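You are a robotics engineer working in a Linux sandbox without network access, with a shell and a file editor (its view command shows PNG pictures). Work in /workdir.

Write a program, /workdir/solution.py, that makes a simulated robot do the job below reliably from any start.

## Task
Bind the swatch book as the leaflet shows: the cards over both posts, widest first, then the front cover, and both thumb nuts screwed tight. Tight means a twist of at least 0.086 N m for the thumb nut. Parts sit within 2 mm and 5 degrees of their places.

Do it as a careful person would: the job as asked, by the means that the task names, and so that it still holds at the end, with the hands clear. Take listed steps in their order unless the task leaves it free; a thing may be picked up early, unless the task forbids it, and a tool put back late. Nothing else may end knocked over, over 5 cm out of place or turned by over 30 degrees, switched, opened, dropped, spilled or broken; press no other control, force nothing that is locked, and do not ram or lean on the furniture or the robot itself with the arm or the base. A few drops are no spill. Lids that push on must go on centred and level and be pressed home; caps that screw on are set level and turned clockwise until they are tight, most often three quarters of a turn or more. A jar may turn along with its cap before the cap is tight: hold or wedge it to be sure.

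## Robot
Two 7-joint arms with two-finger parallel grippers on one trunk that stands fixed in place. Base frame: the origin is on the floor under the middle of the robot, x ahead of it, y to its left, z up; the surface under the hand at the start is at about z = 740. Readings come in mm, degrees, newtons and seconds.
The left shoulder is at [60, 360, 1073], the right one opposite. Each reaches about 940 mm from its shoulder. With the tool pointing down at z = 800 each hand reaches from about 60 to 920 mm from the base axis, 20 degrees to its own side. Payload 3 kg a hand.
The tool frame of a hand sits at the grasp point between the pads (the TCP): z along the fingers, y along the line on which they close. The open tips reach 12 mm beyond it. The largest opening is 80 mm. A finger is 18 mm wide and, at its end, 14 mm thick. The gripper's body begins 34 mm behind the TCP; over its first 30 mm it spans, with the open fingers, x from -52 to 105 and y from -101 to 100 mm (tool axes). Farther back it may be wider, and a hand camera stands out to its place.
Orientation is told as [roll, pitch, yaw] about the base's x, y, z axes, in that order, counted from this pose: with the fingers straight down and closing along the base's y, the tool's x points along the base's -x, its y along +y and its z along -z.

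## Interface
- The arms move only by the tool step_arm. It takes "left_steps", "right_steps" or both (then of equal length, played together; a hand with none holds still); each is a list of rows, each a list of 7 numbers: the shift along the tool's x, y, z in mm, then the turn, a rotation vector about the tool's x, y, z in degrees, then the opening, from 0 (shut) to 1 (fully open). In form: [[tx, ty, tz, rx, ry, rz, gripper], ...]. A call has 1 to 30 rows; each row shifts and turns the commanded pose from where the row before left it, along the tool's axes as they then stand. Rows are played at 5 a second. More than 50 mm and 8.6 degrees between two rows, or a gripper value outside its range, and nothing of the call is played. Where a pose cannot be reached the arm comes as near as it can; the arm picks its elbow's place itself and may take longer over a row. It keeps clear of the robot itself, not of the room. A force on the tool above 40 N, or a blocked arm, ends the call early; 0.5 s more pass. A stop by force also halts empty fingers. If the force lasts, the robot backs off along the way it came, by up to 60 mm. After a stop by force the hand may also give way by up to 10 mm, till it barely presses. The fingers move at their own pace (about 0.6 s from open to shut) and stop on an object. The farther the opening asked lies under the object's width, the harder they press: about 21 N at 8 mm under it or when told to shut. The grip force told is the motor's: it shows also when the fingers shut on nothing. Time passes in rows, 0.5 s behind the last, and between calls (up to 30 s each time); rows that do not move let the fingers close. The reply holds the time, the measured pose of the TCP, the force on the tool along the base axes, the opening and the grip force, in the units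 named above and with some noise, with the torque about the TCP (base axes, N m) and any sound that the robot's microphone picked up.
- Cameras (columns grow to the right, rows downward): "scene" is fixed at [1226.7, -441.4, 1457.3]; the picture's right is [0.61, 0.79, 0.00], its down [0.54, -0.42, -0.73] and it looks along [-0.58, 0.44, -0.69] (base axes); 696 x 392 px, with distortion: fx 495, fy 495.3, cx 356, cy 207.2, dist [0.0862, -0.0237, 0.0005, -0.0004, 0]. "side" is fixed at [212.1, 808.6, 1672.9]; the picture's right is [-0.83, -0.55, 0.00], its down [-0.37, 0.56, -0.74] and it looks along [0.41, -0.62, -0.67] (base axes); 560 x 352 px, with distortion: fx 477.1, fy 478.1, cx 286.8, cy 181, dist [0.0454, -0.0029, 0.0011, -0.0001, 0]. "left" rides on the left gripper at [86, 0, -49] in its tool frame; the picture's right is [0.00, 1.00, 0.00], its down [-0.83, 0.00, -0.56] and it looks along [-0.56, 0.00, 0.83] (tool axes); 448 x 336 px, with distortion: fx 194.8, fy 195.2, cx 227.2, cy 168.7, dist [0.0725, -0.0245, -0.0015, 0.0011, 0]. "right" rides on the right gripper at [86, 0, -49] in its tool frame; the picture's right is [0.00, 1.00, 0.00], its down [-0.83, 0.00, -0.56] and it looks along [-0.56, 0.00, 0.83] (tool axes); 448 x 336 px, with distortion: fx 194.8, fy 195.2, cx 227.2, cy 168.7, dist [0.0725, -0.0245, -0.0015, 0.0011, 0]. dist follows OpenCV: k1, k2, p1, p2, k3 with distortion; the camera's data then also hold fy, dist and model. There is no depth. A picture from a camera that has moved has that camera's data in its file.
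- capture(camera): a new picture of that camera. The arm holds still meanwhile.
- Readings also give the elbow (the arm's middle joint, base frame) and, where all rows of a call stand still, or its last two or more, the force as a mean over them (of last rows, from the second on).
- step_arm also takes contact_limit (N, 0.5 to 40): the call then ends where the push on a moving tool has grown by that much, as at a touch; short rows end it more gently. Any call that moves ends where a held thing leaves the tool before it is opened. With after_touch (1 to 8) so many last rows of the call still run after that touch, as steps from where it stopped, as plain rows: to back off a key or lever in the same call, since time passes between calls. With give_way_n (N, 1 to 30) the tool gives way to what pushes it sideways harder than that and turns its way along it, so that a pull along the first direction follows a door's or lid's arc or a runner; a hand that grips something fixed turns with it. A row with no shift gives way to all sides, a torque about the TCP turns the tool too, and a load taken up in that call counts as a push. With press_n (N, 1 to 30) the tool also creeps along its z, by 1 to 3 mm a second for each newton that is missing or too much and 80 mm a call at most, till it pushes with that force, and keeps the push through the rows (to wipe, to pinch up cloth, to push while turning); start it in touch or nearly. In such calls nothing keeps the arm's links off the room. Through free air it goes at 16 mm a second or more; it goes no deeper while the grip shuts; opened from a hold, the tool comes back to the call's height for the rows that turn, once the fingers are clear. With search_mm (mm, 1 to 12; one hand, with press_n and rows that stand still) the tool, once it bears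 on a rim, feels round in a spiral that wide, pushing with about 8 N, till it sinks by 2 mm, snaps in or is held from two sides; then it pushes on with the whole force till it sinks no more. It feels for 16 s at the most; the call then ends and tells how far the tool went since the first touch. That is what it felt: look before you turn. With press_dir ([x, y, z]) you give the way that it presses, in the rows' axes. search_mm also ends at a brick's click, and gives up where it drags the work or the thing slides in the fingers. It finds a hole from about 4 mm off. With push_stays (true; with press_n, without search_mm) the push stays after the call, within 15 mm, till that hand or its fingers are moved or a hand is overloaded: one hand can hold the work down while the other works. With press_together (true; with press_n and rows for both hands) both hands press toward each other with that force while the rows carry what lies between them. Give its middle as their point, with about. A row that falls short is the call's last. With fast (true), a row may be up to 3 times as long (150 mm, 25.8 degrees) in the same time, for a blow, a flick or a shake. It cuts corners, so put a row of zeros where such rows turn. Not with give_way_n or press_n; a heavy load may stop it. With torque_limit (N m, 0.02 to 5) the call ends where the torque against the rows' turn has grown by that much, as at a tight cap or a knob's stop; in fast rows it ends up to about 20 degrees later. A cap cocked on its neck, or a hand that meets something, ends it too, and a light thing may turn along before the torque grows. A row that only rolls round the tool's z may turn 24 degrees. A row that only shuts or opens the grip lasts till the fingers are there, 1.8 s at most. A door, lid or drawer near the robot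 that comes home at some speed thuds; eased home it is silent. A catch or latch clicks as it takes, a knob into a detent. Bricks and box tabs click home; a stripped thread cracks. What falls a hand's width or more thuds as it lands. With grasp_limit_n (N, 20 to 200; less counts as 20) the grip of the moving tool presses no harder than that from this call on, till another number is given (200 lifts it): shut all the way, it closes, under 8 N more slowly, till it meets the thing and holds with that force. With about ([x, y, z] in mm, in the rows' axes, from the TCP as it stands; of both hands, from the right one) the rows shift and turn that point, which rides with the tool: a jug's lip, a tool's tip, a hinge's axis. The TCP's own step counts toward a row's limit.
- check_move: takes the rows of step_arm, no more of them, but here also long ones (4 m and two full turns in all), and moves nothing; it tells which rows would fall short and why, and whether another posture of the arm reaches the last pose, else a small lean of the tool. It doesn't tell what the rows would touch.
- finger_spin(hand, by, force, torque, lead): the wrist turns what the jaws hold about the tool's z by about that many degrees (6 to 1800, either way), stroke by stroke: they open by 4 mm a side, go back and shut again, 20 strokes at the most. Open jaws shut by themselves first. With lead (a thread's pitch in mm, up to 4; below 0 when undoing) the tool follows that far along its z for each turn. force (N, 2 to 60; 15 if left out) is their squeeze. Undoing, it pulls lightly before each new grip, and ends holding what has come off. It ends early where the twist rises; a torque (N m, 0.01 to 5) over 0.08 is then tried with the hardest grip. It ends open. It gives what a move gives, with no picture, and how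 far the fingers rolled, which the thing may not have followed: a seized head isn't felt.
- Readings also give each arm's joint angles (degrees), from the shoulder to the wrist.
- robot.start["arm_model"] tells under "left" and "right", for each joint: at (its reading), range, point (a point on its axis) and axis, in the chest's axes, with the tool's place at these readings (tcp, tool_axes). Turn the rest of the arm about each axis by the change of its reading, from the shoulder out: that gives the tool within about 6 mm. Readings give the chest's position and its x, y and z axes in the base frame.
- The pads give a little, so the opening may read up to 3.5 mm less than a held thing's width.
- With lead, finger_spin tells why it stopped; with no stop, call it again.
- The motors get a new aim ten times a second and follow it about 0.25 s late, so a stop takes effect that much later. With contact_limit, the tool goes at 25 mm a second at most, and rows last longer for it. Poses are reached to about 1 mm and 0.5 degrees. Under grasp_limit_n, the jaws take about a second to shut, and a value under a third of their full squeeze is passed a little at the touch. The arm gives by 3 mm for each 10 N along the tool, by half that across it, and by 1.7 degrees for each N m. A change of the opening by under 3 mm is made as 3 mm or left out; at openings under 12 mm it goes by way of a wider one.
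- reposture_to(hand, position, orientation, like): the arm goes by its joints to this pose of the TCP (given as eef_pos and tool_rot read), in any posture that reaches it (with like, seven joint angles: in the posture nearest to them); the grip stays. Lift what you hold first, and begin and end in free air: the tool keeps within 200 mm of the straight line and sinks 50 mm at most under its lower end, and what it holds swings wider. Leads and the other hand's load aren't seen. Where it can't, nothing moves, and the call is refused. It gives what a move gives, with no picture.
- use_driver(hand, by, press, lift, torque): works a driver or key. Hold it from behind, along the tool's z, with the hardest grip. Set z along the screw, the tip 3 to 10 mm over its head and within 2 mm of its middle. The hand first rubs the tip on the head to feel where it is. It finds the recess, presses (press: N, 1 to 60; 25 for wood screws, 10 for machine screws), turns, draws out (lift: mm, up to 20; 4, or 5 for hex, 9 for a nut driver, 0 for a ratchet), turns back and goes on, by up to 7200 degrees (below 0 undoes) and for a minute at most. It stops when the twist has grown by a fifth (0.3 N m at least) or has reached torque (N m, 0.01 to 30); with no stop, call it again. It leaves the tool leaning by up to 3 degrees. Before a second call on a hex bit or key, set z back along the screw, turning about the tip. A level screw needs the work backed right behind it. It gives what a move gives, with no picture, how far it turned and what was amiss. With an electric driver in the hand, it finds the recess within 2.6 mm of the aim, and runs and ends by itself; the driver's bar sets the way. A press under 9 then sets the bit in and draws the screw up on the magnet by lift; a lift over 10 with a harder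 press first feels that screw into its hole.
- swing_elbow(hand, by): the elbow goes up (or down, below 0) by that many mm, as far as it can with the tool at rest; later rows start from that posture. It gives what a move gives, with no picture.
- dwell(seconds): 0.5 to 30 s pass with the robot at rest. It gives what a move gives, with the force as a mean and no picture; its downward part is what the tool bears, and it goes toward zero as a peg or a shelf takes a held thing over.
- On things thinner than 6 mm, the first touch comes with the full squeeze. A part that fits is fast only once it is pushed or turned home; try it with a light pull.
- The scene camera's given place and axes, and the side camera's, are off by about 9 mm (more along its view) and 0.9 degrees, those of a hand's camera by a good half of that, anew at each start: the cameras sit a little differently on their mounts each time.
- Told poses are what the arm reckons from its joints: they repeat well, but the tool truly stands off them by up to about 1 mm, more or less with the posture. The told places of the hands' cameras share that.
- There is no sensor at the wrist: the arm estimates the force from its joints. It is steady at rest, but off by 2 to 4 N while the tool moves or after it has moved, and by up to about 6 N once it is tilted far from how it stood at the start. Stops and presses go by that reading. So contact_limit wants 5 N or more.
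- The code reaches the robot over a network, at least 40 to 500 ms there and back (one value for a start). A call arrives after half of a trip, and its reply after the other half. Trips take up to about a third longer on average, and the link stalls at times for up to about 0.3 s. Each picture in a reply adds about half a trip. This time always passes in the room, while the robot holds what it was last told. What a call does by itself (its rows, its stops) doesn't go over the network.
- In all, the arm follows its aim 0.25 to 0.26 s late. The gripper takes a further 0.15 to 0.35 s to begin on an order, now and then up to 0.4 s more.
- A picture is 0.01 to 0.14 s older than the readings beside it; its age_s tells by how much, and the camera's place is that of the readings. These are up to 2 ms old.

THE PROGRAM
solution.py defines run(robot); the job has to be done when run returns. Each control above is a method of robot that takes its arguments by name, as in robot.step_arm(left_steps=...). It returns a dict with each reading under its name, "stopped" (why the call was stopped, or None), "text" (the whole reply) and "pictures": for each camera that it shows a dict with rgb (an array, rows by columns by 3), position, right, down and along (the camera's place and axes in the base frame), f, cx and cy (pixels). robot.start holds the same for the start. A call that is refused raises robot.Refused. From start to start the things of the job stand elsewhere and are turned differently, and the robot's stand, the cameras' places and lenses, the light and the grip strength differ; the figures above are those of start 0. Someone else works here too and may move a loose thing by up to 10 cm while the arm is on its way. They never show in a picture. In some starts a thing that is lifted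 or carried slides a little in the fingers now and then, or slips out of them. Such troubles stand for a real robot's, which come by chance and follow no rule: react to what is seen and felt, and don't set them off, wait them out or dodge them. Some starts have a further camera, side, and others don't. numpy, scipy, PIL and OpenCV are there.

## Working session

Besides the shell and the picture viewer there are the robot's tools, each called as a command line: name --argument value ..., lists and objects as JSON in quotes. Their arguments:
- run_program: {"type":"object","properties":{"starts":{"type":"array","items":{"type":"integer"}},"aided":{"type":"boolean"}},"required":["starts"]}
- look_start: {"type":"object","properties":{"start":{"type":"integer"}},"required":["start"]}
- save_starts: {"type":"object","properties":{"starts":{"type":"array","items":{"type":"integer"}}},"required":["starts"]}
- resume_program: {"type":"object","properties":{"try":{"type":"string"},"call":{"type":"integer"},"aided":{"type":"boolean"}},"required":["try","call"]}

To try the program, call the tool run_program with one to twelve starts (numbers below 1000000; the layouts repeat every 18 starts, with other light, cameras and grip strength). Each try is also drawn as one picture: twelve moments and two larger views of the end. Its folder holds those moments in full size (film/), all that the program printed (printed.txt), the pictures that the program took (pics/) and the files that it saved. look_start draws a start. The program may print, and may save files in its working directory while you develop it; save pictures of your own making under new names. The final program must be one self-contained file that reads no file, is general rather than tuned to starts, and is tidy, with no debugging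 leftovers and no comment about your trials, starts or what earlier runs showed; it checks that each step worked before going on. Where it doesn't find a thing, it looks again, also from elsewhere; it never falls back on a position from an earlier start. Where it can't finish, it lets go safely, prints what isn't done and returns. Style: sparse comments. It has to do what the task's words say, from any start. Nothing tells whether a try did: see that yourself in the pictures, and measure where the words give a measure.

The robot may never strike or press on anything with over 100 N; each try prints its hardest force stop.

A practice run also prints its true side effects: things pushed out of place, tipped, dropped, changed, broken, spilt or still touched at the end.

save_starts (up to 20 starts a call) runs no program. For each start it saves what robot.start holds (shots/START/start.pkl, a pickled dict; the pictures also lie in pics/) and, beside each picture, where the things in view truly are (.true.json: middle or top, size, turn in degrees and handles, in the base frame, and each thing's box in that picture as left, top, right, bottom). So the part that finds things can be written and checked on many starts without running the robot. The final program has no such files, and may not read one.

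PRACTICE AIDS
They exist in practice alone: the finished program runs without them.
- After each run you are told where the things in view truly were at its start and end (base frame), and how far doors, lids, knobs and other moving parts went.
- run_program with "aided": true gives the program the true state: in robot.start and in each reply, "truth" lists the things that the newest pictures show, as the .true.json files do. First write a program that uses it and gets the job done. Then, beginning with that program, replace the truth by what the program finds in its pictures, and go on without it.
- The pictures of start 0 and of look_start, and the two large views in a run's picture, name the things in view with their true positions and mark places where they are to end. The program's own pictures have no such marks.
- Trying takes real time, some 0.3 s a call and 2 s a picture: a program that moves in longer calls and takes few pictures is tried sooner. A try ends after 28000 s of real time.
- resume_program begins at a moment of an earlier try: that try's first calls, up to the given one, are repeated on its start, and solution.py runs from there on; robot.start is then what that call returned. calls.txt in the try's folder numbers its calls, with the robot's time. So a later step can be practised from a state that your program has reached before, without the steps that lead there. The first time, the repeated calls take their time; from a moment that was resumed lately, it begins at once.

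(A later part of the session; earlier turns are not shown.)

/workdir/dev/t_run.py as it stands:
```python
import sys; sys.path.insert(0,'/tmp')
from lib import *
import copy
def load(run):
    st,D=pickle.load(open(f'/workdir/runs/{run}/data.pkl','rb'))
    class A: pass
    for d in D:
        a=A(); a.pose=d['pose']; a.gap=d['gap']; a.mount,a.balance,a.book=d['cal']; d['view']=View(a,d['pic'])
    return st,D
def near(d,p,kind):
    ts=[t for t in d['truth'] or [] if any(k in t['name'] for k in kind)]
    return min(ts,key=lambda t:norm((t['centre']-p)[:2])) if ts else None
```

```bash
cd /workdir; cat dev/p_job.py
```

```text
# ---------------------------------------------------------------- grips

PALM = np.array([(x, y, -34) for x in np.linspace(-45, 100, 8) for y in np.linspace(-95, 95, 11)])
GRID = np.array([(u, v, 0) for u in np.linspace(-1, 1, 30) for v in np.linspace(-1, 1, 21)])
TURNING_LEAN, STEEP = -16.0, 50.0


def tip_depth(lean):
    return 12.2 * np.cos(np.radians(lean)) + 8.6 * abs(np.sin(np.radians(lean)))


@functools.lru_cache
def fingertips(inner, outer):
    """Points on the ends of both fingers, between two widths."""
    return np.array([[(x, side * y / 2, 12.2) for x in (-8.6, 0, 8.6) for y in np.linspace(inner, outer, 6)]
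                     for side in (-1, 1)])


def card_hold(flip, lean, along, roll, bite):
    """The tool in a card's frame, for a grip across its long edges."""
    return turn(x=roll) @ turn(z=flip) @ hover((along, 0, tip_depth(lean) - bite), 0, lean)


def nut_hold(yaw, lean=TURNING_LEAN):
    """The tool relative to the top of a nut."""
    return hover((0, 0, tip_depth(lean) - 10 - 3 * np.cos(np.radians(lean))), yaw, lean) @ shift(z=-3)


def around(arm, top, angle):
    """The tool at a nut, turned by the angle from the way that the arm points."""
    return shift(*top) @ nut_hold(arm.bearing(top) + angle)


def headroom(tool, ground):
    """How far a hand that is open round a nut must rise from that pose to be clear."""
    tips, palm = apply(tool, fingertips(NUT_WIDTH, NUT_WIDTH + 40)).reshape(-1, 3), apply(tool, PALM)
    return max(0.0, (ground(tips, 1.5) + 0.5 - tips[:, 2]).max(), (ground(palm, 8) + 2 - palm[:, 2]).max())


def righting(nut, tool):
    """The cost and the lean at which a nut, gripped with the tool so turned, comes nearest to upright."""
    axis = nut.axis @ tool[:3, :3]
    return min((0.4 * np.degrees(np.arccos(np.clip(hover(UP, 0, lean)[2, :3] @ axis, -1, 1))) + 0.2 * abs(lean), lean)
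               for lean in range(-16, 49, 8))


def resting(pose, width, ground):
    """How a card would lie on the ground under that pose."""
    points = GRID * [LENGTH / 2, width / 2, 0]
    plane = np.c_[points[:, :2], np.ones(len(points))]
    along, across, height = linprog(UP, -plane, -ground(apply(pose, points), 0), bounds=(None, None)).x
    roll, pitch = np.degrees(np.arcsin(np.clip([across, -along], -0.9, 0.9)))
    return shift(*pose[:2, 3], height + THICKNESS) @ turn(z=heading(pose)) @ turn(y=pitch) @ turn(x=roll)


def slide(card, edge, way, ground, posts):
    """The poses that a card passes when pushed at that edge, till it butts on something or a post may catch it."""
    front = GRID[GRID @ edge == -1] * [LENGTH / 2, card.width / 2, 0] - THICKNESS * UP
    nearby = (resting(card.pose @ shift(x, y), card.width, ground) for x in (0, -3, 3) for y in (0, -1.5, 1.5, -3, 3))
    poses = [min(nearby, key=lambda pose: abs(apply(pose - card.pose, rim(card.width))).max())]
    while len(poses) < 28:
        ahead = apply(poses[-1], front) + 4 * way
        to_post = min(norm((hole - post)[:2]) for hole in holes(poses[-1], card.width) for post in posts)
        if (edge[0] and to_post < 10) or (ground(ahead, 0) > ahead[:, 2] + 2).any():
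            break
        poses.append(resting(shift(*4 * way) @ poses[-1], card.width, ground))
    return poses


def ease_of_grip(pose, width, ground):
    """How deep upright fingers get at the card's edges, less something for its tilt."""
    depths = []
    for along in (-30, 0, 30):
        there = pose @ shift(along)
        tips = apply(hover(there[:3, 3], heading(pose)), fingertips(width, width + 42)).reshape(-1, 3)
        depths.append(there[2, 3] - width / 2 * abs(pose[2, 1]) - ground(tips, 2).max())
    return min(max(depths), 6) - 0.1 * tilt(pose)


def cheapest(options, further_cost):
    """Of (cost, option) pairs, the one whose cost is least with the further cost added."""
    best = (np.inf, None)
    for cost, option in sorted(options, key=lambda entry: entry[0]):
        if cost >= best[0]:
            break
        cost += further_cost(option)
        if cost < best[0]:
            best = (cost, option)
    return best


# ---------------------------------------------------------------- the job

VANTAGES = (((676, 190, 250), 0), ((600, 70, 200), 15), ((700, 300, 190), 15), ((560, 250, 300), 5))
BOOK_VIEWS = ((0, 75, -70, -5), (0, 100, 0, 0), (20, 75, 80, 25), (20, 52, 95, 25))  # aside, height, yaw, lean


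class Binder:
    def __init__(self, robot):
        self.robot, self.arms = robot, [Arm(robot, side) for side in ("left", "right")]
        self.vantages = itertools.cycle(VANTAGES)
        self.mat = TABLE + MAT[2]
        self.book = None
        self.cards, self.nuts, self.risers = [], [], []
        self.stack, self.fastened, self.snags = [], [], []

    def bring(self, arm, pose, opening=80):
        for each in self.arms:
            if each is not arm or arm.elbow_swing() > 100:
                each.park()
        pose = arm.within_reach(pose, 6)
        arm.go(*arm.route(pose, self.mat + 60), opening=opening)
        if norm((arm.pose - pose)[:3, 3]) > 2 or norm(turn_of(inverse(pose) @ arm.pose)) > 0.8:
            arm.aim = arm.pose
            arm.go(pose)

    def look_from(self, arm, pose, opening=80):
        self.bring(arm, pose, opening)
        return arm.look()

    def look_down(self, arm, point, height):
        yaw = arm.bearing(point)
        return self.look_from(arm, hover((*point[:2], self.mat + height), yaw, 12))

    def look_at_book(self, arm, middle, aside, height, yaw, lean):
        return self.look_from(arm, hover(middle + [0, aside * arm.sign, height], yaw * arm.sign, lean))

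    def ground(self, without):
        """A function that gives the height of whatever lies under points; what is as long as wide is round."""
        boxes = [(self.book @ shift(*MAT_MIDDLE, -BACK_THICKNESS), MAT[:2]), (self.book, CRADLE)]
        boxes += [(shift(*post), (6, 6)) for post in holes(self.book, BACK_WIDTH, POST_HEIGHT)]
        boxes += [(shift(z=-THICKNESS) @ riser, RISER[:2]) for riser in self.risers]
        boxes += [(shift(*snag), (8, 8)) for snag in self.snags]
        boxes += [(part.pose, (part.length, part.width))
                  for part in self.cards + self.nuts + self.stack + self.fastened
                  if part is not without and part.trust > 0.75]
        frames = np.array([inverse(pose)[:2] for pose, _ in boxes])
        tops, halves = np.array([pose[2, 3] for pose, _ in boxes]), np.array([size for _, size in boxes]) / 2

        def height(points, margin):
            local = abs(np.einsum("bij,pj->pbi", frames[..., :3], points) + frames[..., 3]) / (halves + margin)
            inside = np.where(halves[:, 0] == halves[:, 1], (local ** 2).sum(2), local.max(2)) < 1
            return np.where(inside, tops, self.mat - MAT[2]).max(1)
        return height

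    def let_go(self):
        """Sets down whatever is held and lifts the hands."""
        for arm in self.arms:
            part = arm.load
            if part:
                if arm.holds(part):
                    drop = (arm.pose @ inverse(arm.hold))[2, 3] - self.mat
                    arm.move(shift(z=-drop) @ arm.aim, step=2, contact_limit=6)
                arm.release()
            if arm.pose[2, 3] < self.mat + 70:
                arm.move(shift(z=self.mat + 80 - arm.pose[2, 3]) @ arm.aim, step=12)
            if part:
                part.pose = shift(*part.pose[:2, 3], self.mat + NUT_HEIGHT) @ turn(z=heading(part.pose))
                part.lost = True

    # ------------------------------------------------------------ finding things

    def overview(self):
        (x, y, height), lean = next(self.vantages)
        return [self.look_from(arm, hover((x, y * arm.sign, TABLE + height), 0, lean)) for arm in self.arms]

    def find_book(self):
        views = self.overview()
        found = [spot_back_cover(view, self.mat + BACK_THICKNESS) for view in views]
        found = [pose for pose in found if pose is not None]
        if not found:
            raise Trouble("the back cover was not found")
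        for arm in reversed(self.arms):
            self.measure_book(arm, found[0][:3, 3])
        self.mat = self.book[2, 3] - BACK_THICKNESS
        self.take_stock(views)
        self.risers = [card.pose for card in self.cards if card.trust > 0.75]

    def measure_book(self, arm, middle):
        """Looks at the back cover from several sides, which also tells how the hand's camera sits and sees colour."""
        sightings, book = [], None
        for vantage in BOOK_VIEWS:
            view = self.look_at_book(arm, middle, *vantage)
            pose = spot_back_cover(view, middle[2])
            if pose is not None:
                book = pose if book is None or pose[:3, 0] @ book[:3, 0] > 0 else pose @ turn(z=180)
                sightings.append(back_cover_edges(view, book))
        book, share = calibrate(arm, sightings, book) if len(sightings) >= 3 else (None, 0)
        log('calibrated', arm.side, len(sightings), round(share, 2), book is not None and fmt(book), (inverse(arm.told_mount) @ arm.mount)[:3, 3])  #DEV
        if share < 0.8:
            arm.mount = arm.told_mount
            raise Trouble("the back cover could not be measured")
        view = sightings[-1][0]
        mat = np.median(view.colours_at(apply(book, rim(BACK_WIDTH, 30))), 0)
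        arm.balance = arm.balance * mat.mean() / mat
        self.book = arm.book = with_holes_ahead(view, book, BACK_WIDTH, POST_HEIGHT * 0.7)
        self.stack = [Part(self.book, LENGTH, BACK_WIDTH, face_colour(view, book, BACK_WIDTH))]

    def take_stock(self, views):
        cards, nuts = [], []
        for view in views:
            centre = np.r_[view.tool[:2, 3], self.mat]
            cards += spot_cards(view, centre + UP * (RISER[2] + THICKNESS), 340)
            nuts += self.loose_nuts(view, centre + UP * NUT_HEIGHT, 340)
        self.note(self.cards, [card for card in cards if apart(card.pose, self.book) > 25], 22)
        self.note(self.nuts, nuts, 14)
        log('stock', [(fmt(c.pose), round(c.width), round(float(c.trust), 2)) for c in self.cards + self.nuts])  #DEV

    def note(self, known, seen, spacing):
        for part in sorted(seen, key=lambda part: -part.trust):
            if near_mat(self.book, part.pose) and all(apart(part.pose, other.pose) > spacing for other in known):
                known.append(part)

    def loose_nuts(self, view, centre, half, least=0.45):
        eye = view.camera[:3, 3]
        return [nut for nut in spot_nuts(view, centre, half, least)
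                if all(norm(np.cross(unit(nut.top - eye), other.top - eye)) > 10 for other in self.fastened)]

    def side_views(self, arm, top):
        above = np.r_[top[:2], max(top[2] + 26, self.mat + 56)]
        return [self.look_from(arm, around(arm, above, angle), 60) for angle in (-42, 42)]

    def follow_book(self, arm, slack=3.0):
        """Looks at the top of the stack; if it has moved with the mat, takes all places anew and says so."""
        before = self.over_posts(arm, self.stack[-1].width, (len(self.stack) - 1) * THICKNESS)
        top = Part(before, LENGTH, self.stack[-1].width, self.stack[-1].colour, measured=True)
        for vantage in BOOK_VIEWS[1::2]:
            view = self.look_at_book(arm, top.pose[:3, 3], *vantage)
            if not refind(view, top) or tilt(top.pose) > 12 or apart(top.pose, before) > 130:
                raise Trouble("the book was lost from sight")
            level = shift(*top.pose[:2, 3], before[2, 3]) @ turn(z=heading(top.pose))
            top.pose = now = fit_card(view, level, top.width, (10, 10, 0.02, 0.02, 0.02, 10, 0.02))[0]
        turned = (heading(now) - heading(before) + 90) % 180 - 90
        log('book', apart(now, before), turned)  #DEV
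        if apart(now, before) + abs(turned) < slack:
            return False
        moved = shift(*now[:2, 3]) @ turn(z=turned) @ shift(*-before[:2, 3])
        self.book = moved @ self.book
        for each in self.arms:
            each.book = moved @ each.book
        for part in self.cards + self.nuts + self.stack + self.fastened:
            part.pose = moved @ part.pose
        self.risers = [moved @ riser for riser in self.risers]
        return True

    # ------------------------------------------------------------ cards

    def over_posts(self, arm, width, height, tip=0.0, pitch=0.0):
        return (arm.book @ shift(0, BACK_WIDTH / 2 - HOLE_INSET, height) @ turn(tip, pitch)
                @ shift(y=HOLE_INSET - width / 2))

    def threaded(self, arm, card, height):
        """Whether both holes are round their posts, and no higher than that."""
        off = holes(card.pose, card.width) - holes(arm.book, BACK_WIDTH, height)
        log('threaded?', off.round(1).tolist())  #DEV
        return np.linalg.norm(off[:, :2], axis=1).max() < 3 and off[:, 2].max() < 0

    def seated(self, arm, card):
        return self.threaded(arm, card, len(self.stack) * THICKNESS + 2.2)

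    def free_risers(self, card):
        """Poses for the card on the risers that are free, with costs; those near the book come first."""
        return [(40 + 0.1 * apart(riser, self.book) + abs(tip), riser @ turn(z=flip) @ turn(x=tip))
                for riser in self.risers for flip in (0, 180) for tip in (0, -5, 5)
                if all(apart(riser, other.pose) > 60 for other in self.cards if other.trust > 0.75 and not (
                    other is card and any(arm.load is card for arm in self.arms)))]

    def destinations(self, arm, card):
        return [(0.8 * abs(tip) + 2 * abs(pitch), self.over_posts(arm, card.width, POST_HEIGHT - 4.5, tip, pitch))
                for tip in (0, 2, 3.5, 5) for pitch in (0, -2, 2)] + self.free_risers(card)

    def shortfall(self, card, tool):
        """How far above that tool pose the fingers meet the stack."""
        tips = apply(tool, fingertips(card.width, card.width + 12))[..., 2].min()
        return max(0.0, self.stack[-1].pose[2, 3] + 0.5 - tips) if apart(tool, self.book) < 70 else 0.0

    def best_goal(self, arm, card, hold, goals):
        return cheapest(goals, lambda goal: arm.strain(goal @ hold) + 100 * (self.shortfall(card, goal @ hold) > 4.8))

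    def plan_card(self, card, present, inertia):
        """The arm, tool pose and opening to grip the card with so that it can be brought on, and the grip's depth.

        Grips that the present arm is not yet over cost the inertia more.
        """
        ground = self.ground(card)
        goals = {arm: self.destinations(arm, card) for arm in self.arms}
        bite = min(9.5, POST_HEIGHT - len(self.stack) * THICKNESS)
        pads = fingertips(card.width, card.width)
        ends = {play: fingertips(card.width + 3, card.width + play + 28).reshape(-1, 3) for play in (14, 7)}

        def lowered(option):
            _, play, *hold = option
            pose = card.pose @ card_hold(*hold, bite)
            tips = apply(pose, ends[play])
            pose = shift(z=max(0.0, (ground(tips, 1) + 0.6 - tips[:, 2]).max())) @ pose
< truncated lines 298-427 >
...   return card, plan
            arm = chosen
            share = refind(self.look_from(arm, shift(z=50 + 3 * tries) @ pose), card)
            card.lost, seen = not share, card if share > 0.85 - 0.05 * tries else None
            if not card.lost:
                card.measured, card.trust = True, 1.1
        raise Trouble("it was not found within reach")

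    def held_card(self, arm):
        """Measures how the card lies in the fingers; returns the view."""
        card, view = arm.load, arm.look()
        card.pose, share = fit_held_card(view, arm.hold, card.width)
        log('held', round(share, 2), fmt(card.pose), 'slid', fmt(arm.hold @ inverse(arm.pose) @ card.pose))  #DEV
        if not arm.holds(card) or share < 0.6:
            raise Trouble("the card slipped")
        arm.hold = inverse(card.pose) @ arm.pose
        return view

    def card_route(self, arm, goal):
        """A way for the tool that keeps the held card above the posts."""
        lowest = apply(arm.pose @ inverse(arm.hold), rim(arm.load.width))[:, 2].min()
        return arm.route(goal, arm.aim[2, 3] + max(0.0, self.mat + 44 - lowest))

    def carry_card(self, arm, goal):
        """Near the posts it goes slowly and stops at a touch, since a card that droops would push the book along."""
        path = self.card_route(arm, goal)
        far = list(itertools.takewhile(lambda pose: apart(pose, goal) > 110, path))
        arm.go(*far, rest=0)
        arm.move(*path[len(far):], contact_limit=6)

    def thread_card(self, arm):
        """Lowers the held card over both posts; tells whether that worked."""
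        card, offsets = arm.load, [(0, 0), (0, 0), (1.4, 0), (-1.4, 0), (0, 1.4), (0, -1.4)]
        for _ in range(10):
            cost, goal = self.best_goal(arm, card, arm.hold, self.destinations(arm, card))
            if cost > IMPOSSIBLE or apart(goal, arm.book) > 40 or not offsets:
                return False
            goal = shift(*offsets[0]) @ goal @ arm.hold
            if apart(goal, arm.pose) > 15 or tilt(card.pose) > 9:
                self.carry_card(arm, shift(z=22) @ goal)
            else:
                offsets.pop(0)
                arm.settle(shift(z=11) @ goal)
                arm.move(shift(z=self.shortfall(card, goal) - 11) @ arm.aim, step=2, contact_limit=6)
                view = self.held_card(arm)
                if self.threaded(arm, card, POST_HEIGHT + 1.5):
                    if posts_show(view, arm.book):
                        return True
                    arm.rise(22)
                    return False
                arm.go(shift(z=22) @ goal, step=6)
            self.held_card(arm)
        return False

    def set_aside(self, arm):
        cost, goal = self.best_goal(arm, arm.load, arm.hold, self.free_risers(arm.load))
        if cost > IMPOSSIBLE:
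            raise Trouble("there is no place for the card")
        goal = goal @ arm.hold
        arm.go(*self.card_route(arm, shift(z=25) @ goal))
        arm.move(shift(z=0.5) @ goal, step=3, contact_limit=6)
        arm.release()
        arm.rise(40)

    def bind_card(self, width):
        for _ in range(4):
            card, (arm, pose, opening, bite) = self.reach_card(width)
            if not self.seated(arm, card):
                if bite < 1.2 + 4 * abs(card.pose[2, 1]) or card.misses > 1:
                    self.push_free(card)
                    continue
                self.pick(arm, card, pose, opening)
                arm.rise(max(self.mat + 47 - card.pose[2, 3], 14) + LENGTH / 2 * abs(card.pose[2, 0]))
                self.held_card(arm)
                if not self.thread_card(arm):
                    at_book = apart(card.pose, self.book) < 40
                    self.set_aside(arm)
                    if at_book:
                        self.follow_book(arm, slack=1)
                    continue
                arm.release()
                arm.rise(35)
                card.pose = self.over_posts(arm, width, len(self.stack) * THICKNESS)
                if not (refind(arm.look(), card) and self.seated(arm, card)):
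                    continue
            card.pose = self.over_posts(arm, width, len(self.stack) * THICKNESS)
            self.cards.remove(card)
            self.stack.append(card)
            return
        raise Trouble("it did not go over the posts")

    def pick(self, arm, part, pose, opening):
        self.bring(arm, shift(z=45) @ pose, opening)
        arm.settle(shift(z=18) @ pose)
        arm.move(shift(z=-18) @ arm.aim, step=3, contact_limit=9)
        part.misses += 1
        if arm.pose[2, 3] > pose[2, 3] + 3:
            self.snags += list(apply(arm.pose, fingertips(opening + 18, opening + 18).mean(1)))
            raise Trouble("something is in the way of the fingers")
        arm.grasp(part)
        part.misses, part.pushed, self.snags = 0, [], []

    # ------------------------------------------------------------ nuts

    def plan_nut(self, nut, post, present=None):
        """The arm and the tool pose to grip the nut with, so that it can be set on the post or else righted."""
        ground = self.ground(nut)

        def further_cost(option):
            arm, hold = option
            lift = headroom(nut.pose @ hold, ground)
            cost = arm.strain(nut.pose @ hold) + 4 * lift + 20 * max(0.0, lift - 5) + 100 * abs(hold[:3, 1] @ nut.axis)
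            if nut.tipped():
                return cost + righting(nut, hold)[0]
            seat = shift(*post + (NUT_HEIGHT - NUT_SINK) * UP) @ hold
            return cost + min(60.0, arm.strain(seat) + 10 * headroom(seat, ground))
        options = [(0.02 * norm(post - arm.shoulder) + 0.03 * abs(yaw) + 0.1 * abs(lean - TURNING_LEAN)
                    + 15 * (arm is not present), (arm, nut_hold(arm.bearing(post) + yaw, lean)))
                   for arm in self.arms for yaw in range(-135, 136, 15) for lean in (TURNING_LEAN, -8, 0, 15, 28)]
        cost, (arm, hold) = cheapest(options, further_cost)
        log('plan nut', round(cost, 1), arm.side, fmt(hold @ DOWNWARD), round(headroom(nut.pose @ hold, ground), 1), nut.axis)  #DEV
        if cost > IMPOSSIBLE:
            return None, None
        return arm, shift(z=min(7.0, headroom(nut.pose @ hold, ground))) @ nut.pose @ hold

    def reach_nut(self, post):
        """Finds the loose nut nearest to the post and measures it; returns it with the arm and tool pose for it."""
        for _ in range(10):
            if not self.nuts:
                self.take_stock(self.overview())
                continue
            nut = min(self.nuts, key=lambda nut: norm(nut.top - post))
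            self.nuts.remove(nut)
            arm = self.plan_nut(nut, post)[0]
            if arm is None:
                continue
            view, seen = self.look_down(arm, nut.top, 110), []
            levels = [np.r_[nut.top[:2], self.mat + NUT_HEIGHT + step] for step in (0, 11, 22)]
            self.note(seen, [other for level in levels for other in self.loose_nuts(view, level, 120, 0.3)], 19)
            guess = min((other.top for other in seen), key=lambda top: norm(top - nut.top), default=nut.top)
            nut = find_nut(self.side_views(arm, guess), guess)
            if nut:
                self.nuts = [nut] + [other for other in self.nuts if apart(other.pose, nut.pose) > 19]
                chosen, pose = self.plan_nut(nut, post, arm)
                if chosen is arm:
                    return nut, arm, pose
        raise Trouble("no loose nut was found within reach")

    def right_nut(self, arm):
        """Sets the held nut down on the open mat, turned toward upright as far as the hand can lean."""
        nut, ground = arm.load, self.ground(arm.load)
        lean, middle = righting(nut, arm.pose)[1], apply(inverse(arm.hold), -NUT_HEIGHT / 2 * UP)
        goals = []
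        for along, across, yaw in itertools.product((-70, -35, 0, 35, 70), (-100, -135), range(-135, 136, 15)):
            spot = np.r_[apply(self.book, (along, across, 0))[:2], self.mat + NUT_HEIGHT]
            goal = hover(spot, arm.bearing(spot) + yaw, lean) @ shift(*-middle)
            lift = headroom(goal, ground)
            crowded = any(norm((other.top - spot)[:2]) < 55 for other in self.nuts if other is not nut)
            goals.append((arm.strain(goal) + 4 * lift + 0.02 * abs(yaw) + 50 * crowded, shift(z=lift) @ goal))
        goal = min(goals, key=lambda entry: entry[0])[1]
        log('right nut', nut.axis, lean, fmt(goal @ DOWNWARD), round(min(g[0] for g in goals), 1))  #DEV
        arm.go(*arm.route(shift(z=25) @ goal, self.mat + 75))
        arm.move(goal, step=3, contact_limit=8)
        arm.release()
        arm.rise(45)
        nut.pose, nut.axis = shift(*nut.top[:2], self.mat + NUT_HEIGHT), UP

    def held_nut(self, arm):
        """Measures how deep the nut sits in the fingers; returns its top."""
        guess, view = (arm.pose @ inverse(arm.hold))[:3, 3], arm.look()
        fit = best_of(fit_brass([view], guess + height * UP, NUT_SHAPE, (0.15, 0.15, 5)) for height in (0, -4, -8, 3))
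        log('held nut', fit.top, round(fit.share, 2))  #DEV
        if not arm.holds(arm.load):
            raise Trouble("the nut slipped")
        if fit.share > 0.42:
            arm.hold = shift(z=guess[2] - fit.top[2]) @ arm.hold
        return (arm.pose @ inverse(arm.hold))[:3, 3]

    def seat_nut(self, arm, height):
        """Feels for the post till the nut has sunk to that height, and lets go: a seated nut would lift the book."""
        for radius in (3, 5):
            if self.held_nut(arm)[2] > height + 2:
                arm.move(rest=3, press_n=5, search_mm=radius, press_dir=arm.downward())
                arm.aim = arm.pose
            else:
                break
        arm.release()
        arm.rise(25)

    def set_nut(self, turner, post):
        nut, arm, pose = self.reach_nut(post)
        if nut.caps(post):
            return
        seat = shift(*apply(arm.book @ inverse(turner.book), post) + (NUT_HEIGHT - NUT_SINK) * UP)
        self.pick(arm, nut, pose, NUT_WIDTH + 12)
        arm.rise(max(seat[2, 3] + 19 - nut.top[2], 5))
        if nut.tipped() or arm.strain(seat @ arm.hold) > IMPOSSIBLE:
            self.right_nut(arm)
            return
        arm.go(*arm.route(shift(z=19) @ seat @ arm.hold, arm.aim[2, 3]))
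        self.held_nut(arm)
        arm.settle(shift(z=10) @ seat @ arm.hold)
        arm.move(shift(z=-10.5) @ arm.aim, step=1.5, contact_limit=6)
        self.seat_nut(arm, seat[2, 3])

    def stroke(self, arm, top):
        """Grips the nut, turns it a quarter clockwise and goes back open; on a tight nut the pads slip."""
        arm.move(opening=NUT_WIDTH - 8, rest=4, grasp_limit_n=SQUEEZE)
        if not NUT_WIDTH - 3.5 < arm.gap < NUT_WIDTH + 3:
            arm.move(opening=NUT_WIDTH + 12, rest=3)
            raise Trouble("the nut is not between the fingers")
        lag = arm.pose - arm.aim
        arm.move(*(around(arm, top - UP, angle) for angle in np.linspace(37.5, -45, 12)), rest=0)
        arm.aim = shift(*np.clip(0.2 * (lag + arm.pose - arm.aim)[:2, 3], -0.25, 0.25)) @ arm.aim
        back = [arm.aim] * 3 + [around(arm, top, angle) for angle in (0, 45)]
        arm.move(*back, opening=NUT_WIDTH + 12, fast=True, swing=16, rest=0)

    def turn_nut(self, arm, top, lowest):
        """Screws the nut down toward the lowest height; tells whether it then withstands the testing twist."""
        self.bring(arm, shift(z=25) @ around(arm, top, 45), NUT_WIDTH + 12)
        arm.settle(around(arm, top, 45))
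        needed, tight = max(3, int((top[2] - lowest) / PITCH * 4) + 6), False
        for _ in range(min(needed, 18)):
            top = np.r_[top[:2], max(lowest, top[2] - PITCH / 4)]
            self.stroke(arm, top)
        for angle in (45, 30):  # the pads may slide off a corner of the knurl
            if needed <= 18 and not tight:
                arm.settle(around(arm, top, angle))
                tight = arm.meets_twist(TEST_TWIST)
        log('turned', needed, tight)  #DEV
        if tight:
            arm.settle(around(arm, top, 45))
            self.stroke(arm, top)
        arm.rise(25)
        return tight

    def fasten_nut(self, end):
        arm = min(self.arms, key=lambda arm: norm(holes(self.book, BACK_WIDTH)[end] - arm.shoulder))
        tight = False
        for _ in range(9):
            post = holes(arm.book, BACK_WIDTH, POST_HEIGHT)[end]
            seated, lowest = post[2] + NUT_HEIGHT - NUT_SINK, self.stack[-1].pose[2, 3] + NUT_HEIGHT
            views = self.side_views(arm, post + 4 * UP)
            nut = find_nut(views, post + 7 * UP)
            if nut is None or not nut.caps(post):
                self.note(self.nuts, [nut] if nut else [], 5)
                tip = fit_brass(views, post - UP, POST_SHAPE, (6, 6, 3))
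                log('post', post, tip.top, round(tip.share, 2))  #DEV
                if nut is None and tip.share > 0.38 and norm(tip.top - post) < 4:
                    self.set_nut(arm, np.r_[tip.top[:2], post[2]])
                elif not self.follow_book(arm):
                    self.set_nut(arm, post)
            elif nut.top[2] > seated + 2.4:
                self.pick(arm, nut, around(arm, nut.top, 0), NUT_WIDTH + 12)
                self.seat_nut(arm, seated)
            elif tight and nut.top[2] < lowest + 1.6:
                self.nuts = [other for other in self.nuts if apart(other.pose, nut.pose) > 19]
                self.fastened.append(nut)
                return
            else:
                tight = self.turn_nut(arm, nut.top + np.clip(post - nut.top, -0.4, 0.4) * [1, 1, 0], lowest)
        raise Trouble("the nut did not get tight")

    # ------------------------------------------------------------ the whole

    def attempt(self, name, step, *details):
        """Tries a step several times; tells whether it worked."""
        for _ in range(12):
            try:
                log('==', step.__name__, details)  #DEV
                step(*details)
                return True
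            except (Trouble, self.robot.Refused, ValueError) as trouble:
                log('TROUBLE', trouble)  #DEV
                print(f"Setback with {name}: {trouble}.")
                self.let_go()
        return False

    def bind(self):
        steps = [("finding the back cover", self.find_book)]
        steps += [(f"the {width} mm card", self.bind_card, width) for width in WIDTHS[:-1]]
        steps += [("the front cover", self.bind_card, WIDTHS[-1]),
                  ("the first thumb nut", self.fasten_nut, 0), ("the second thumb nut", self.fasten_nut, 1)]
        while steps and self.attempt(*steps[0]):
            steps.pop(0)
        for arm in self.arms:
            self.attempt(f"parking the {arm.side} arm", arm.park)
        print(f"Not done: {', '.join(name for name, *_ in steps)}." if steps else "The swatch book is bound.")


def run(robot):
    try: return Binder(robot).bind()  #DEV
    finally: dump(robot)  #DEV
    Binder(robot).bind()
```

```bash
cd /workdir; sed -n 283,432p dev/p_job.py
```

```text
        """The arm, tool pose and opening to grip the card with so that it can be brought on, and the grip's depth.

        Grips that the present arm is not yet over cost the inertia more.
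        """
        ground = self.ground(card)
        goals = {arm: self.destinations(arm, card) for arm in self.arms}
        bite = min(9.5, POST_HEIGHT - len(self.stack) * THICKNESS)
        pads = fingertips(card.width, card.width)
        ends = {play: fingertips(card.width + 3, card.width + play + 28).reshape(-1, 3) for play in (14, 7)}

        def lowered(option):
            _, play, *hold = option
            pose = card.pose @ card_hold(*hold, bite)
            tips = apply(pose, ends[play])
            pose = shift(z=max(0.0, (ground(tips, 1) + 0.6 - tips[:, 2]).max())) @ pose
            return pose, -apply(inverse(card.pose) @ pose, pads)[..., 2].min(1)

        def further_cost(option):
            arm, lean = option[0], option[3]
            pose, bites = lowered(option)
            palm, shallow = apply(pose, PALM), max(0.0, 6 - bites.min())
            cost = (arm.strain(pose) + 4 * max(0.0, (ground(palm, 8) + 2 - palm[:, 2]).max())
                    + 0.3 * (bite - bites.min()) + shallow * (shallow + 0.25 * abs(lean))
                    + 5 * max(0.0, bites.max() - 15) + 200 * (bites.min() < 1.2))
            if cost > IMPOSSIBLE:
                return cost + IMPOSSIBLE
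            return cost + self.best_goal(arm, card, inverse(card.pose) @ pose, goals[arm])[0]

        def detour(arm, *hold):
            return 0 if arm is present and arm.is_over(card.pose @ card_hold(*hold, bite)) else inertia
        slope = np.degrees(np.arcsin(card.pose[2, 1]))
        rolls = (0, 2.5, -2.5, 4.5, -4.5) if abs(slope) < 3.5 else (0, 5, -5, -slope, -0.7 * slope, -0.4 * slope)
        options = [(0.1 * abs(lean - 24) + 0.05 * abs(along - 20) + 0.7 * abs(roll) + 0.5 * (14 - play)
                    + detour(arm, flip, lean, along, roll), (arm, play, flip, lean, along, roll))
                   for arm, play, flip, lean, along, roll in itertools.product(
                       self.arms, ends, (0, 180), (-10, 0, 8, 16, 24, 30, 35), (-30, -10, 5, 20, 30, 38), rolls)]
        t0 = time.time()  #DEV
        cost, option = cheapest(options, further_cost)
        log('plan', round(cost, 1), option[0].side, option[1:], lowered(option)[1], round(time.time() - t0, 1))  #DEV
        if cost > IMPOSSIBLE:
            return None
        pose, bites = lowered(option)
        return option[0], shift(z=-1.2 * (bites.min() < 5)) @ pose, card.width + option[1], bites.min()

    def pushes(self, card):
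        """Yields ways to push the card: cost, arm, which edge, first and last tool pose, and the card's last pose.

        The more it has been pushed already, the more are longer pushes and other edges preferred.
        """
        ground, half = self.ground(card), np.array([LENGTH / 2, card.width / 2, 0])
        for side, edge in enumerate(RING[::6].round()):
            if abs(card.pose[2, :3] @ edge) > np.sin(np.radians(STEEP)):  # it would fall on its face
                continue
            way = -unit(card.pose[:3, :3] @ edge * [1, 1, 0])
            poses = slide(card, edge, way, ground, holes(self.book, BACK_WIDTH))
            ease = ndimage.minimum_filter1d([ease_of_grip(pose, card.width, ground) for pose in poses], 3)
            off_middle = abs(apply(inverse(self.book), [pose[:3, 3] for pose in poses])[:, :2] - MAT_MIDDLE)
            rearing = np.maximum.accumulate([max(35.0, tilt(pose)) for pose in poses])
            effort = (max(-0.1, 0.14 - 0.08 * len(card.pushed)) * np.arange(len(poses)) + card.pushed.count(side)
                      + 0.2 * np.maximum(0, off_middle - np.divide(MAT[:2], 2) + 20).sum(1)
                      + 0.3 * (rearing - rearing[0]))
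            for offset, quarter, lean in itertools.product((-10, 0, 10), range(4), (-16, -8, 0, 12, 24, 32)):
                touched = np.array([apply(pose, edge * half + offset * np.cross(UP, edge)) for pose in poses])
                tool = hover((0, 0, 0), heading(card.pose) + 90 * quarter, lean)
                tips = apply(tool, fingertips(0, 28)).reshape(-1, 3)
                lead = tips @ (way - 0.5 * UP)
                nose = tips[lead > lead.max() - 0.3].mean(0)
                hand = np.vstack([tips, apply(tool, PALM)]) - nose
                path = np.vstack([touched[0] - 8 * way, touched[1:]]) * [1, 1, 0]
                level = 0.9 + np.maximum.accumulate([(ground(hand + point, 1.5) - hand[:, 2]).max() for point in path])
                costs = effort - ease + 20 * (np.minimum.accumulate(touched[:, 2]) < level + 1.2)
                costs[0] = IMPOSSIBLE
                best = costs.argmin()
                first, last = (shift(*point + level[best] * UP - nose) @ tool for point in path[[0, best]])
                cost = costs[best] + 0.05 * abs(offset) + 0.02 * abs(lean)
                for arm in self.arms:
                    yield cost + 0.3 * (arm.strain(first) + arm.strain(last)), arm, side, first, last, poses[best]

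    def hides_book(self, card):
        edge = apply(inverse(self.book) @ card.pose, rim(card.width))[:, :2]
        return (2 * abs(edge) < [LENGTH, BACK_WIDTH]).all(1).any()

    def push_free(self, card):
        """Pushes a card that cannot be gripped to where it can, unless the push before has moved the mat."""
        t0 = time.time()  #DEV
        _, arm, side, first, last, pose = min(self.pushes(card), key=lambda push: push[0])
        log('drag', side, fmt(card.pose), '->', fmt(pose), round(_, 1), arm.side, fmt(first @ DOWNWARD), round(time.time() - t0, 1))  #DEV
        card.lost, card.misses = True, 0
        with contextlib.suppress(Trouble):
            if card.pushed and not self.hides_book(card) and self.follow_book(arm):
                return
        card.pushed.append(side)
        self.bring(arm, shift(z=30) @ first, 0)
        arm.move(first, step=3, contact_limit=8)
        for lift in (0, 0.6, 1.2):
            if not arm.move(shift(z=lift) @ arm.aim, shift(z=lift) @ last, step=3, contact_limit=10):
                break
        arm.go(shift(*5 * unit((first - last)[:3, 3]) + UP) @ arm.aim)
        arm.rise(45)
        card.pose = pose

    def search(self, card):
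        """Looks for the card from high over its last place, then from elsewhere."""
        def seen_from_above():
            arm = min(self.arms, key=lambda arm: norm(card.pose[:3, 3] - arm.shoulder))
            return refind(self.look_down(arm, card.pose[:3, 3], 150), card)
        card.lost = False
        if seen_from_above():
            return
        if any(refind(view, card) for _ in range(2) for view in self.overview()):
            seen_from_above()
        else:
            self.doubt(card)

    def doubt(self, card):
        """A card that was seen from near by is sought again from the middle of the mat; others are forgotten."""
        if card.measured and card.trust > 0.8:
            card.pose, card.lost, card.trust = self.book, True, card.trust - 0.2
        else:
            self.cards.remove(card)

    def reach_card(self, width):
        """Brings a hand over the card of that width; returns the card and the plan for gripping it."""
        arm, seen = None, None
        for tries in range(12):
            likely = [card for card in self.cards if abs(card.width - width) < (1 if card.measured else 9)]
            card = min(likely, key=lambda card: abs(card.width - width) - 25 * card.trust, default=None)
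            if card is None:
                for other in self.cards:
                    other.measured = False
                self.take_stock(self.overview())
                continue
            if card.lost:
                self.search(card)
                continue
            if tilt(card.pose) > STEEP:
                self.push_free(card)
                continue
            plan = self.plan_card(card, arm, 3 * tries)
            if plan is None:
                self.doubt(card)
                continue
            chosen, pose = plan[:2]
            if card is seen and chosen is arm and arm.is_over(pose):
                return card, plan
            arm = chosen
            share = refind(self.look_from(arm, shift(z=50 + 3 * tries) @ pose), card)
            card.lost, seen = not share, card if share > 0.85 - 0.05 * tries else None
            if not card.lost:
                card.measured, card.trust = True, 1.1
```

```bash
cd /workdir; sed -n 20,90p runs/044_start480014/calls.txt | cut -c1-220
```

```text
20 49.8 s step_arm
21 50.3 s capture
22 53.0 s step_arm
23 53.4 s capture
24 62.7 s step_arm
25 65.9 s step_arm
26 66.4 s capture
27 76.2 s step_arm
28 77.6 s step_arm
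29 81.6 s step_arm
30 84.9 s step_arm
31 91.5 s step_arm
32 93.1 s step_arm
33 95.2 s step_arm
34 98.4 s step_arm
35 98.9 s capture
36 103.5 s step_arm
37 107.2 s step_arm
38 107.7 s capture
39 115.4 s step_arm
40 115.9 s capture
41 120.0 s step_arm
42 122.5 s step_arm
43 124.1 s step_arm
44 126.6 s step_arm
45 129.6 s step_arm
46 131.8 s step_arm
47 134.2 s step_arm
48 139.5 s step_arm
49 140.0 s capture
50 147.3 s step_arm
51 147.8 s capture
52 151.9 s step_arm
53 154.4 s step_arm
54 157.0 s step_arm
55 160.2 s step_arm
56 162.4 s step_arm
57 164.8 s step_arm
58 170.1 s step_arm
59 170.6 s capture
60 178.0 s step_arm
61 178.4 s capture
62 191.3 s step_arm
63 194.7 s step_arm
64 198.0 s step_arm
65 200.8 s step_arm
66 202.3 s step_arm
67 204.5 s step_arm
68 211.5 s step_arm
69 212.0 s capture
70 218.3 s step_arm
71 218.8 s capture
72 222.2 s step_arm
73 222.6 s capture
74 225.8 s step_arm
75 226.2 s capture
76 229.5 s step_arm
77 230.0 s capture
78 233.6 s step_arm
79 236.1 s step_arm
80 237.7 s step_arm
81 239.2 s step_arm
82 241.8 s step_arm
83 244.8 s step_arm
84 246.9 s step_arm
85 249.3 s step_arm
86 253.9 s step_arm
87 254.4 s capture
88 260.9 s step_arm
89 262.4 s step_arm
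90 262.9 s capture
```

View /workdir/runs/044_start480014/film.png

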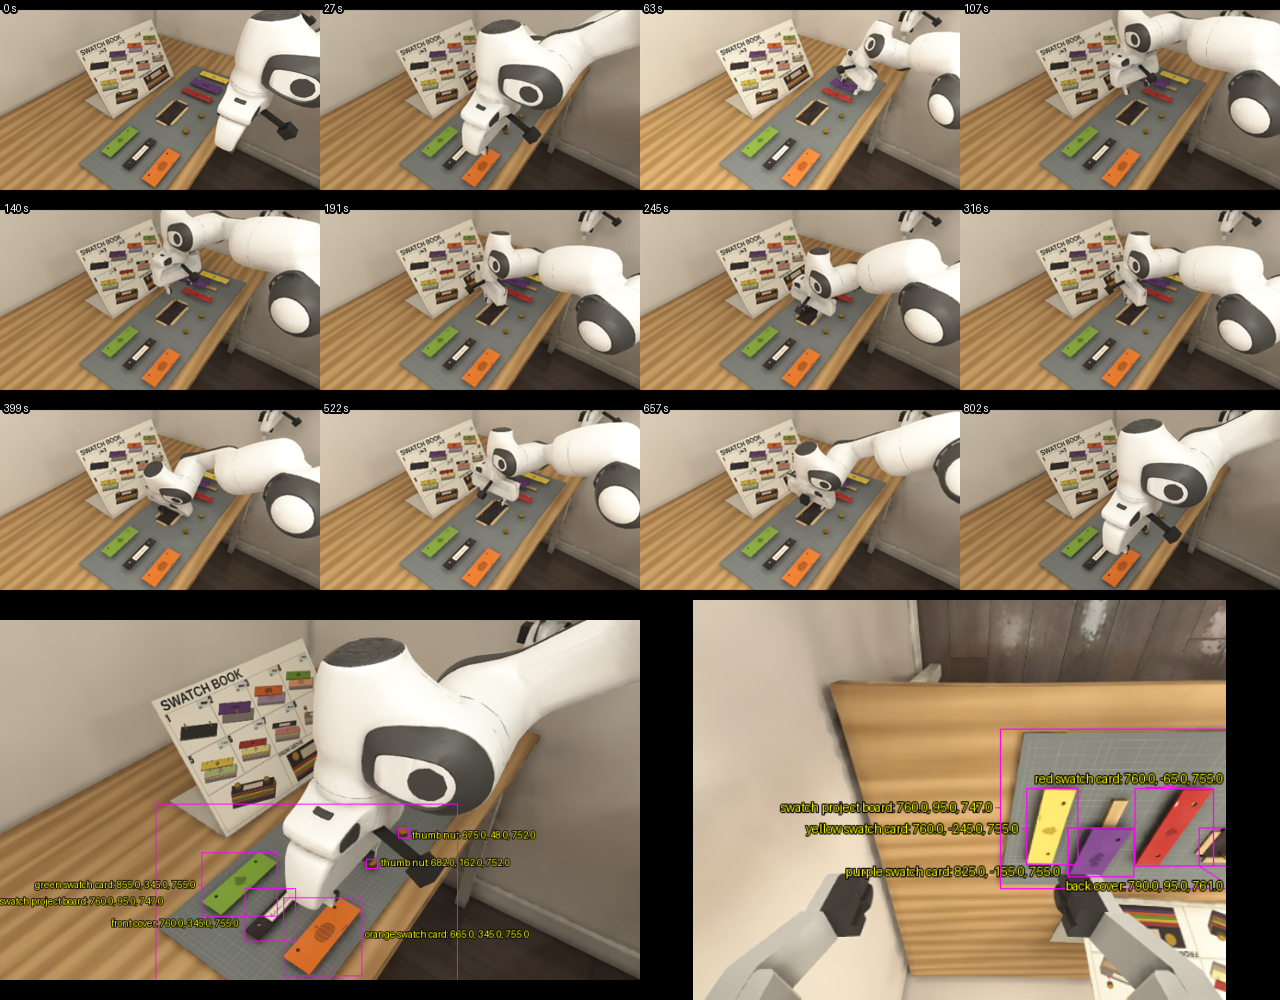

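```bash
cd /workdir; ls runs/044_start480014/pics | grep png | tr '\n' ' '; cat dev/show.py; cat dev/t_203.py; cat dev/t_replay.py
```

```text
000_left.png 000_right.png 000_scene.png 000_side.png 004_left.png 008_right.png 010_right.png 013_right.png 016_right.png 018_right.png 022_left.png 025_left.png 028_left.png 030_left.png 034_left.png 047_right.png 051_left.png 054_left.png 066_left.png 069_left.png 079_left.png 081_left.png 091_left.png 094_left.png 096_left.png 098_left.png 100_left.png 112_left.png 116_left.png 118_left.png 120_left.png 122_left.png 132_left.png 134_left.png 144_left.png 146_left.png 155_left.png 157_left.png 160_left.png 162_left.png 164_left.png 175_left.png 178_left.png 188_left.png 190_left.png 199_left.png 202_left.png 204_left.png 206_left.png 208_left.png 217_left.png 219_left.png 221_left.png 223_left.png 225_left.png 227_left.png 237_left.png 239_left.png 242_left.png 244_left.png 246_left.png 248_left.png 259_left.png 261_left.png 264_right.png 267_left.png 270_left.png 272_left.png 274_left.png 276_left.png 287_left.png 289_left.png 298_left.png 300_left.png 308_left.png 311_left.png import sys, cv2, numpy as np, pickle
# cols scale run:idx,idx run:tag
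cols, sc = int(sys.argv[1]), float(sys.argv[2]); ims = []
for a in sys.argv[3:]:
    r, ids = a.split(':'); D = pickle.load(open(f'/workdir/runs/{r}/data.pkl', 'rb'))[1]
    for k in ids.split(','):
        for i in ([int(k)] if k.lstrip('-').isdigit() else [j for j, d in enumerate(D) if d['tag'] == k]):
            im = np.ascontiguousarray(D[i]['pic']['rgb'][..., ::-1]); im = cv2.resize(im, (int(448*sc), int(336*sc)), interpolation=cv2.INTER_CUBIC if sc > 1 else cv2.INTER_AREA)
            cv2.putText(im, f'{r[9:]}:{i} {D[i]["tag"]}', (3, 14), 0, .5, (255, 0, 255), 1); ims.append(im)
while len(ims) % cols: ims.append(np.zeros_like(ims[0]))
cv2.imwrite('/tmp/m.png', np.vstack([np.hstack(ims[i:i+cols]) for i in range(0, len(ims), cols)]))
import sys; sys.path.insert(0,'/workdir/dev')
from t_replay import *
b,view=setup('041_start203',140); LOG.clear()
ids=sorted(int(os.path.basename(f).split('_')[0]) for f in glob.glob('/workdir/runs/041_start203/pics/*.png'))
if __name__=='__main__':
  c=min(b.cards,key=lambda c:c.width)
  for i in [i for i in ids if 135<i<200]:
    v=view(i)
    if apart(v.tool,c.pose)<100:
        s=refind(v,c); c.measured=True; print(i,round(s,2),fmt(c.pose),c.width, fmt(v.tool@DOWNWARD))
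  for i,j in ((226,228),(248,250),(273,275),(293,295),(312,315),(335,337),(354,356),(372,374),(394,396)):
    LOG.clear(); vs=[view(i),view(j)]
    for v in vs: v.gap=60
    g=np.r_[(vs[0].tool@inverse(nut_hold(heading(vs[0].tool@DOWNWARD))))[:2,3],758]
    n=find_nut(vs,g); print(i,vs[0].arm.side,g,LOG, n and n.tipped())
from t_run import *
import json,glob,os
class R:
    class Refused(Exception): pass
def setup(run,start):
    r=R(); r.start=pickle.load(open(f'/workdir/shots/{start}/start.pkl','rb')); b=Binder(r)
    files=[f for f in sorted(glob.glob(f"/workdir/runs/{run}/pics/*.png"),key=lambda g:int(os.path.basename(g).split("_")[0])) if not os.path.basename(f).startswith('000')]
    def view(f):
        if isinstance(f,int): f=[g for g in files if int(os.path.basename(g).split("_")[0])==f][0]
        p=json.load(open(f[:-4]+'.json')); p['rgb']=cv2.imread(f)[...,::-1]; a=b.arms['right' in f]
        a.pose=frame(Rotation.from_matrix(np.c_[p['right'],p['down'],p['along']]).as_matrix(),p['position'])@inverse(a.told_mount); a.gap=80
        return View(a,p)
    it=iter(files); b.look_from=lambda *a: view(next(it)); b.find_book()
    return b,view
if __name__=='__main__':
    b,view=setup('026_start108',108)
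    for w in WIDTHS[:4]:
        c=min(b.cards,key=lambda c:abs(c.width-w)-25*c.trust); b.cards.remove(c); c.width=w; c.pose=b.over_posts(b.arms[0],w,len(b.stack)*3); b.stack.append(c)
    c=min(b.cards,key=lambda c:abs(c.width-38)-5*c.trust); c.width=38; c.measured=True
    for ids in [(148,150),(158,161),(202,204),(254,256),(305,307),(328,330),(338,341),(344,),(353,355),(358,),(383,386),(389,),(399,401)]:
        LOG.clear()
        for i in ids: v=view(i); s=refind(v,c)
        b.plan_card(c,v.arm); cost,arm,side,first,last,pose=min(b.pushes(c),key=lambda p:p[0]); c.pushed.append(side)
        print(ids,round(s,2),fmt(c.pose),LOG[-1],'| push',round(cost,1),(last-first)[:2,3].round(),fmt(pose))
```

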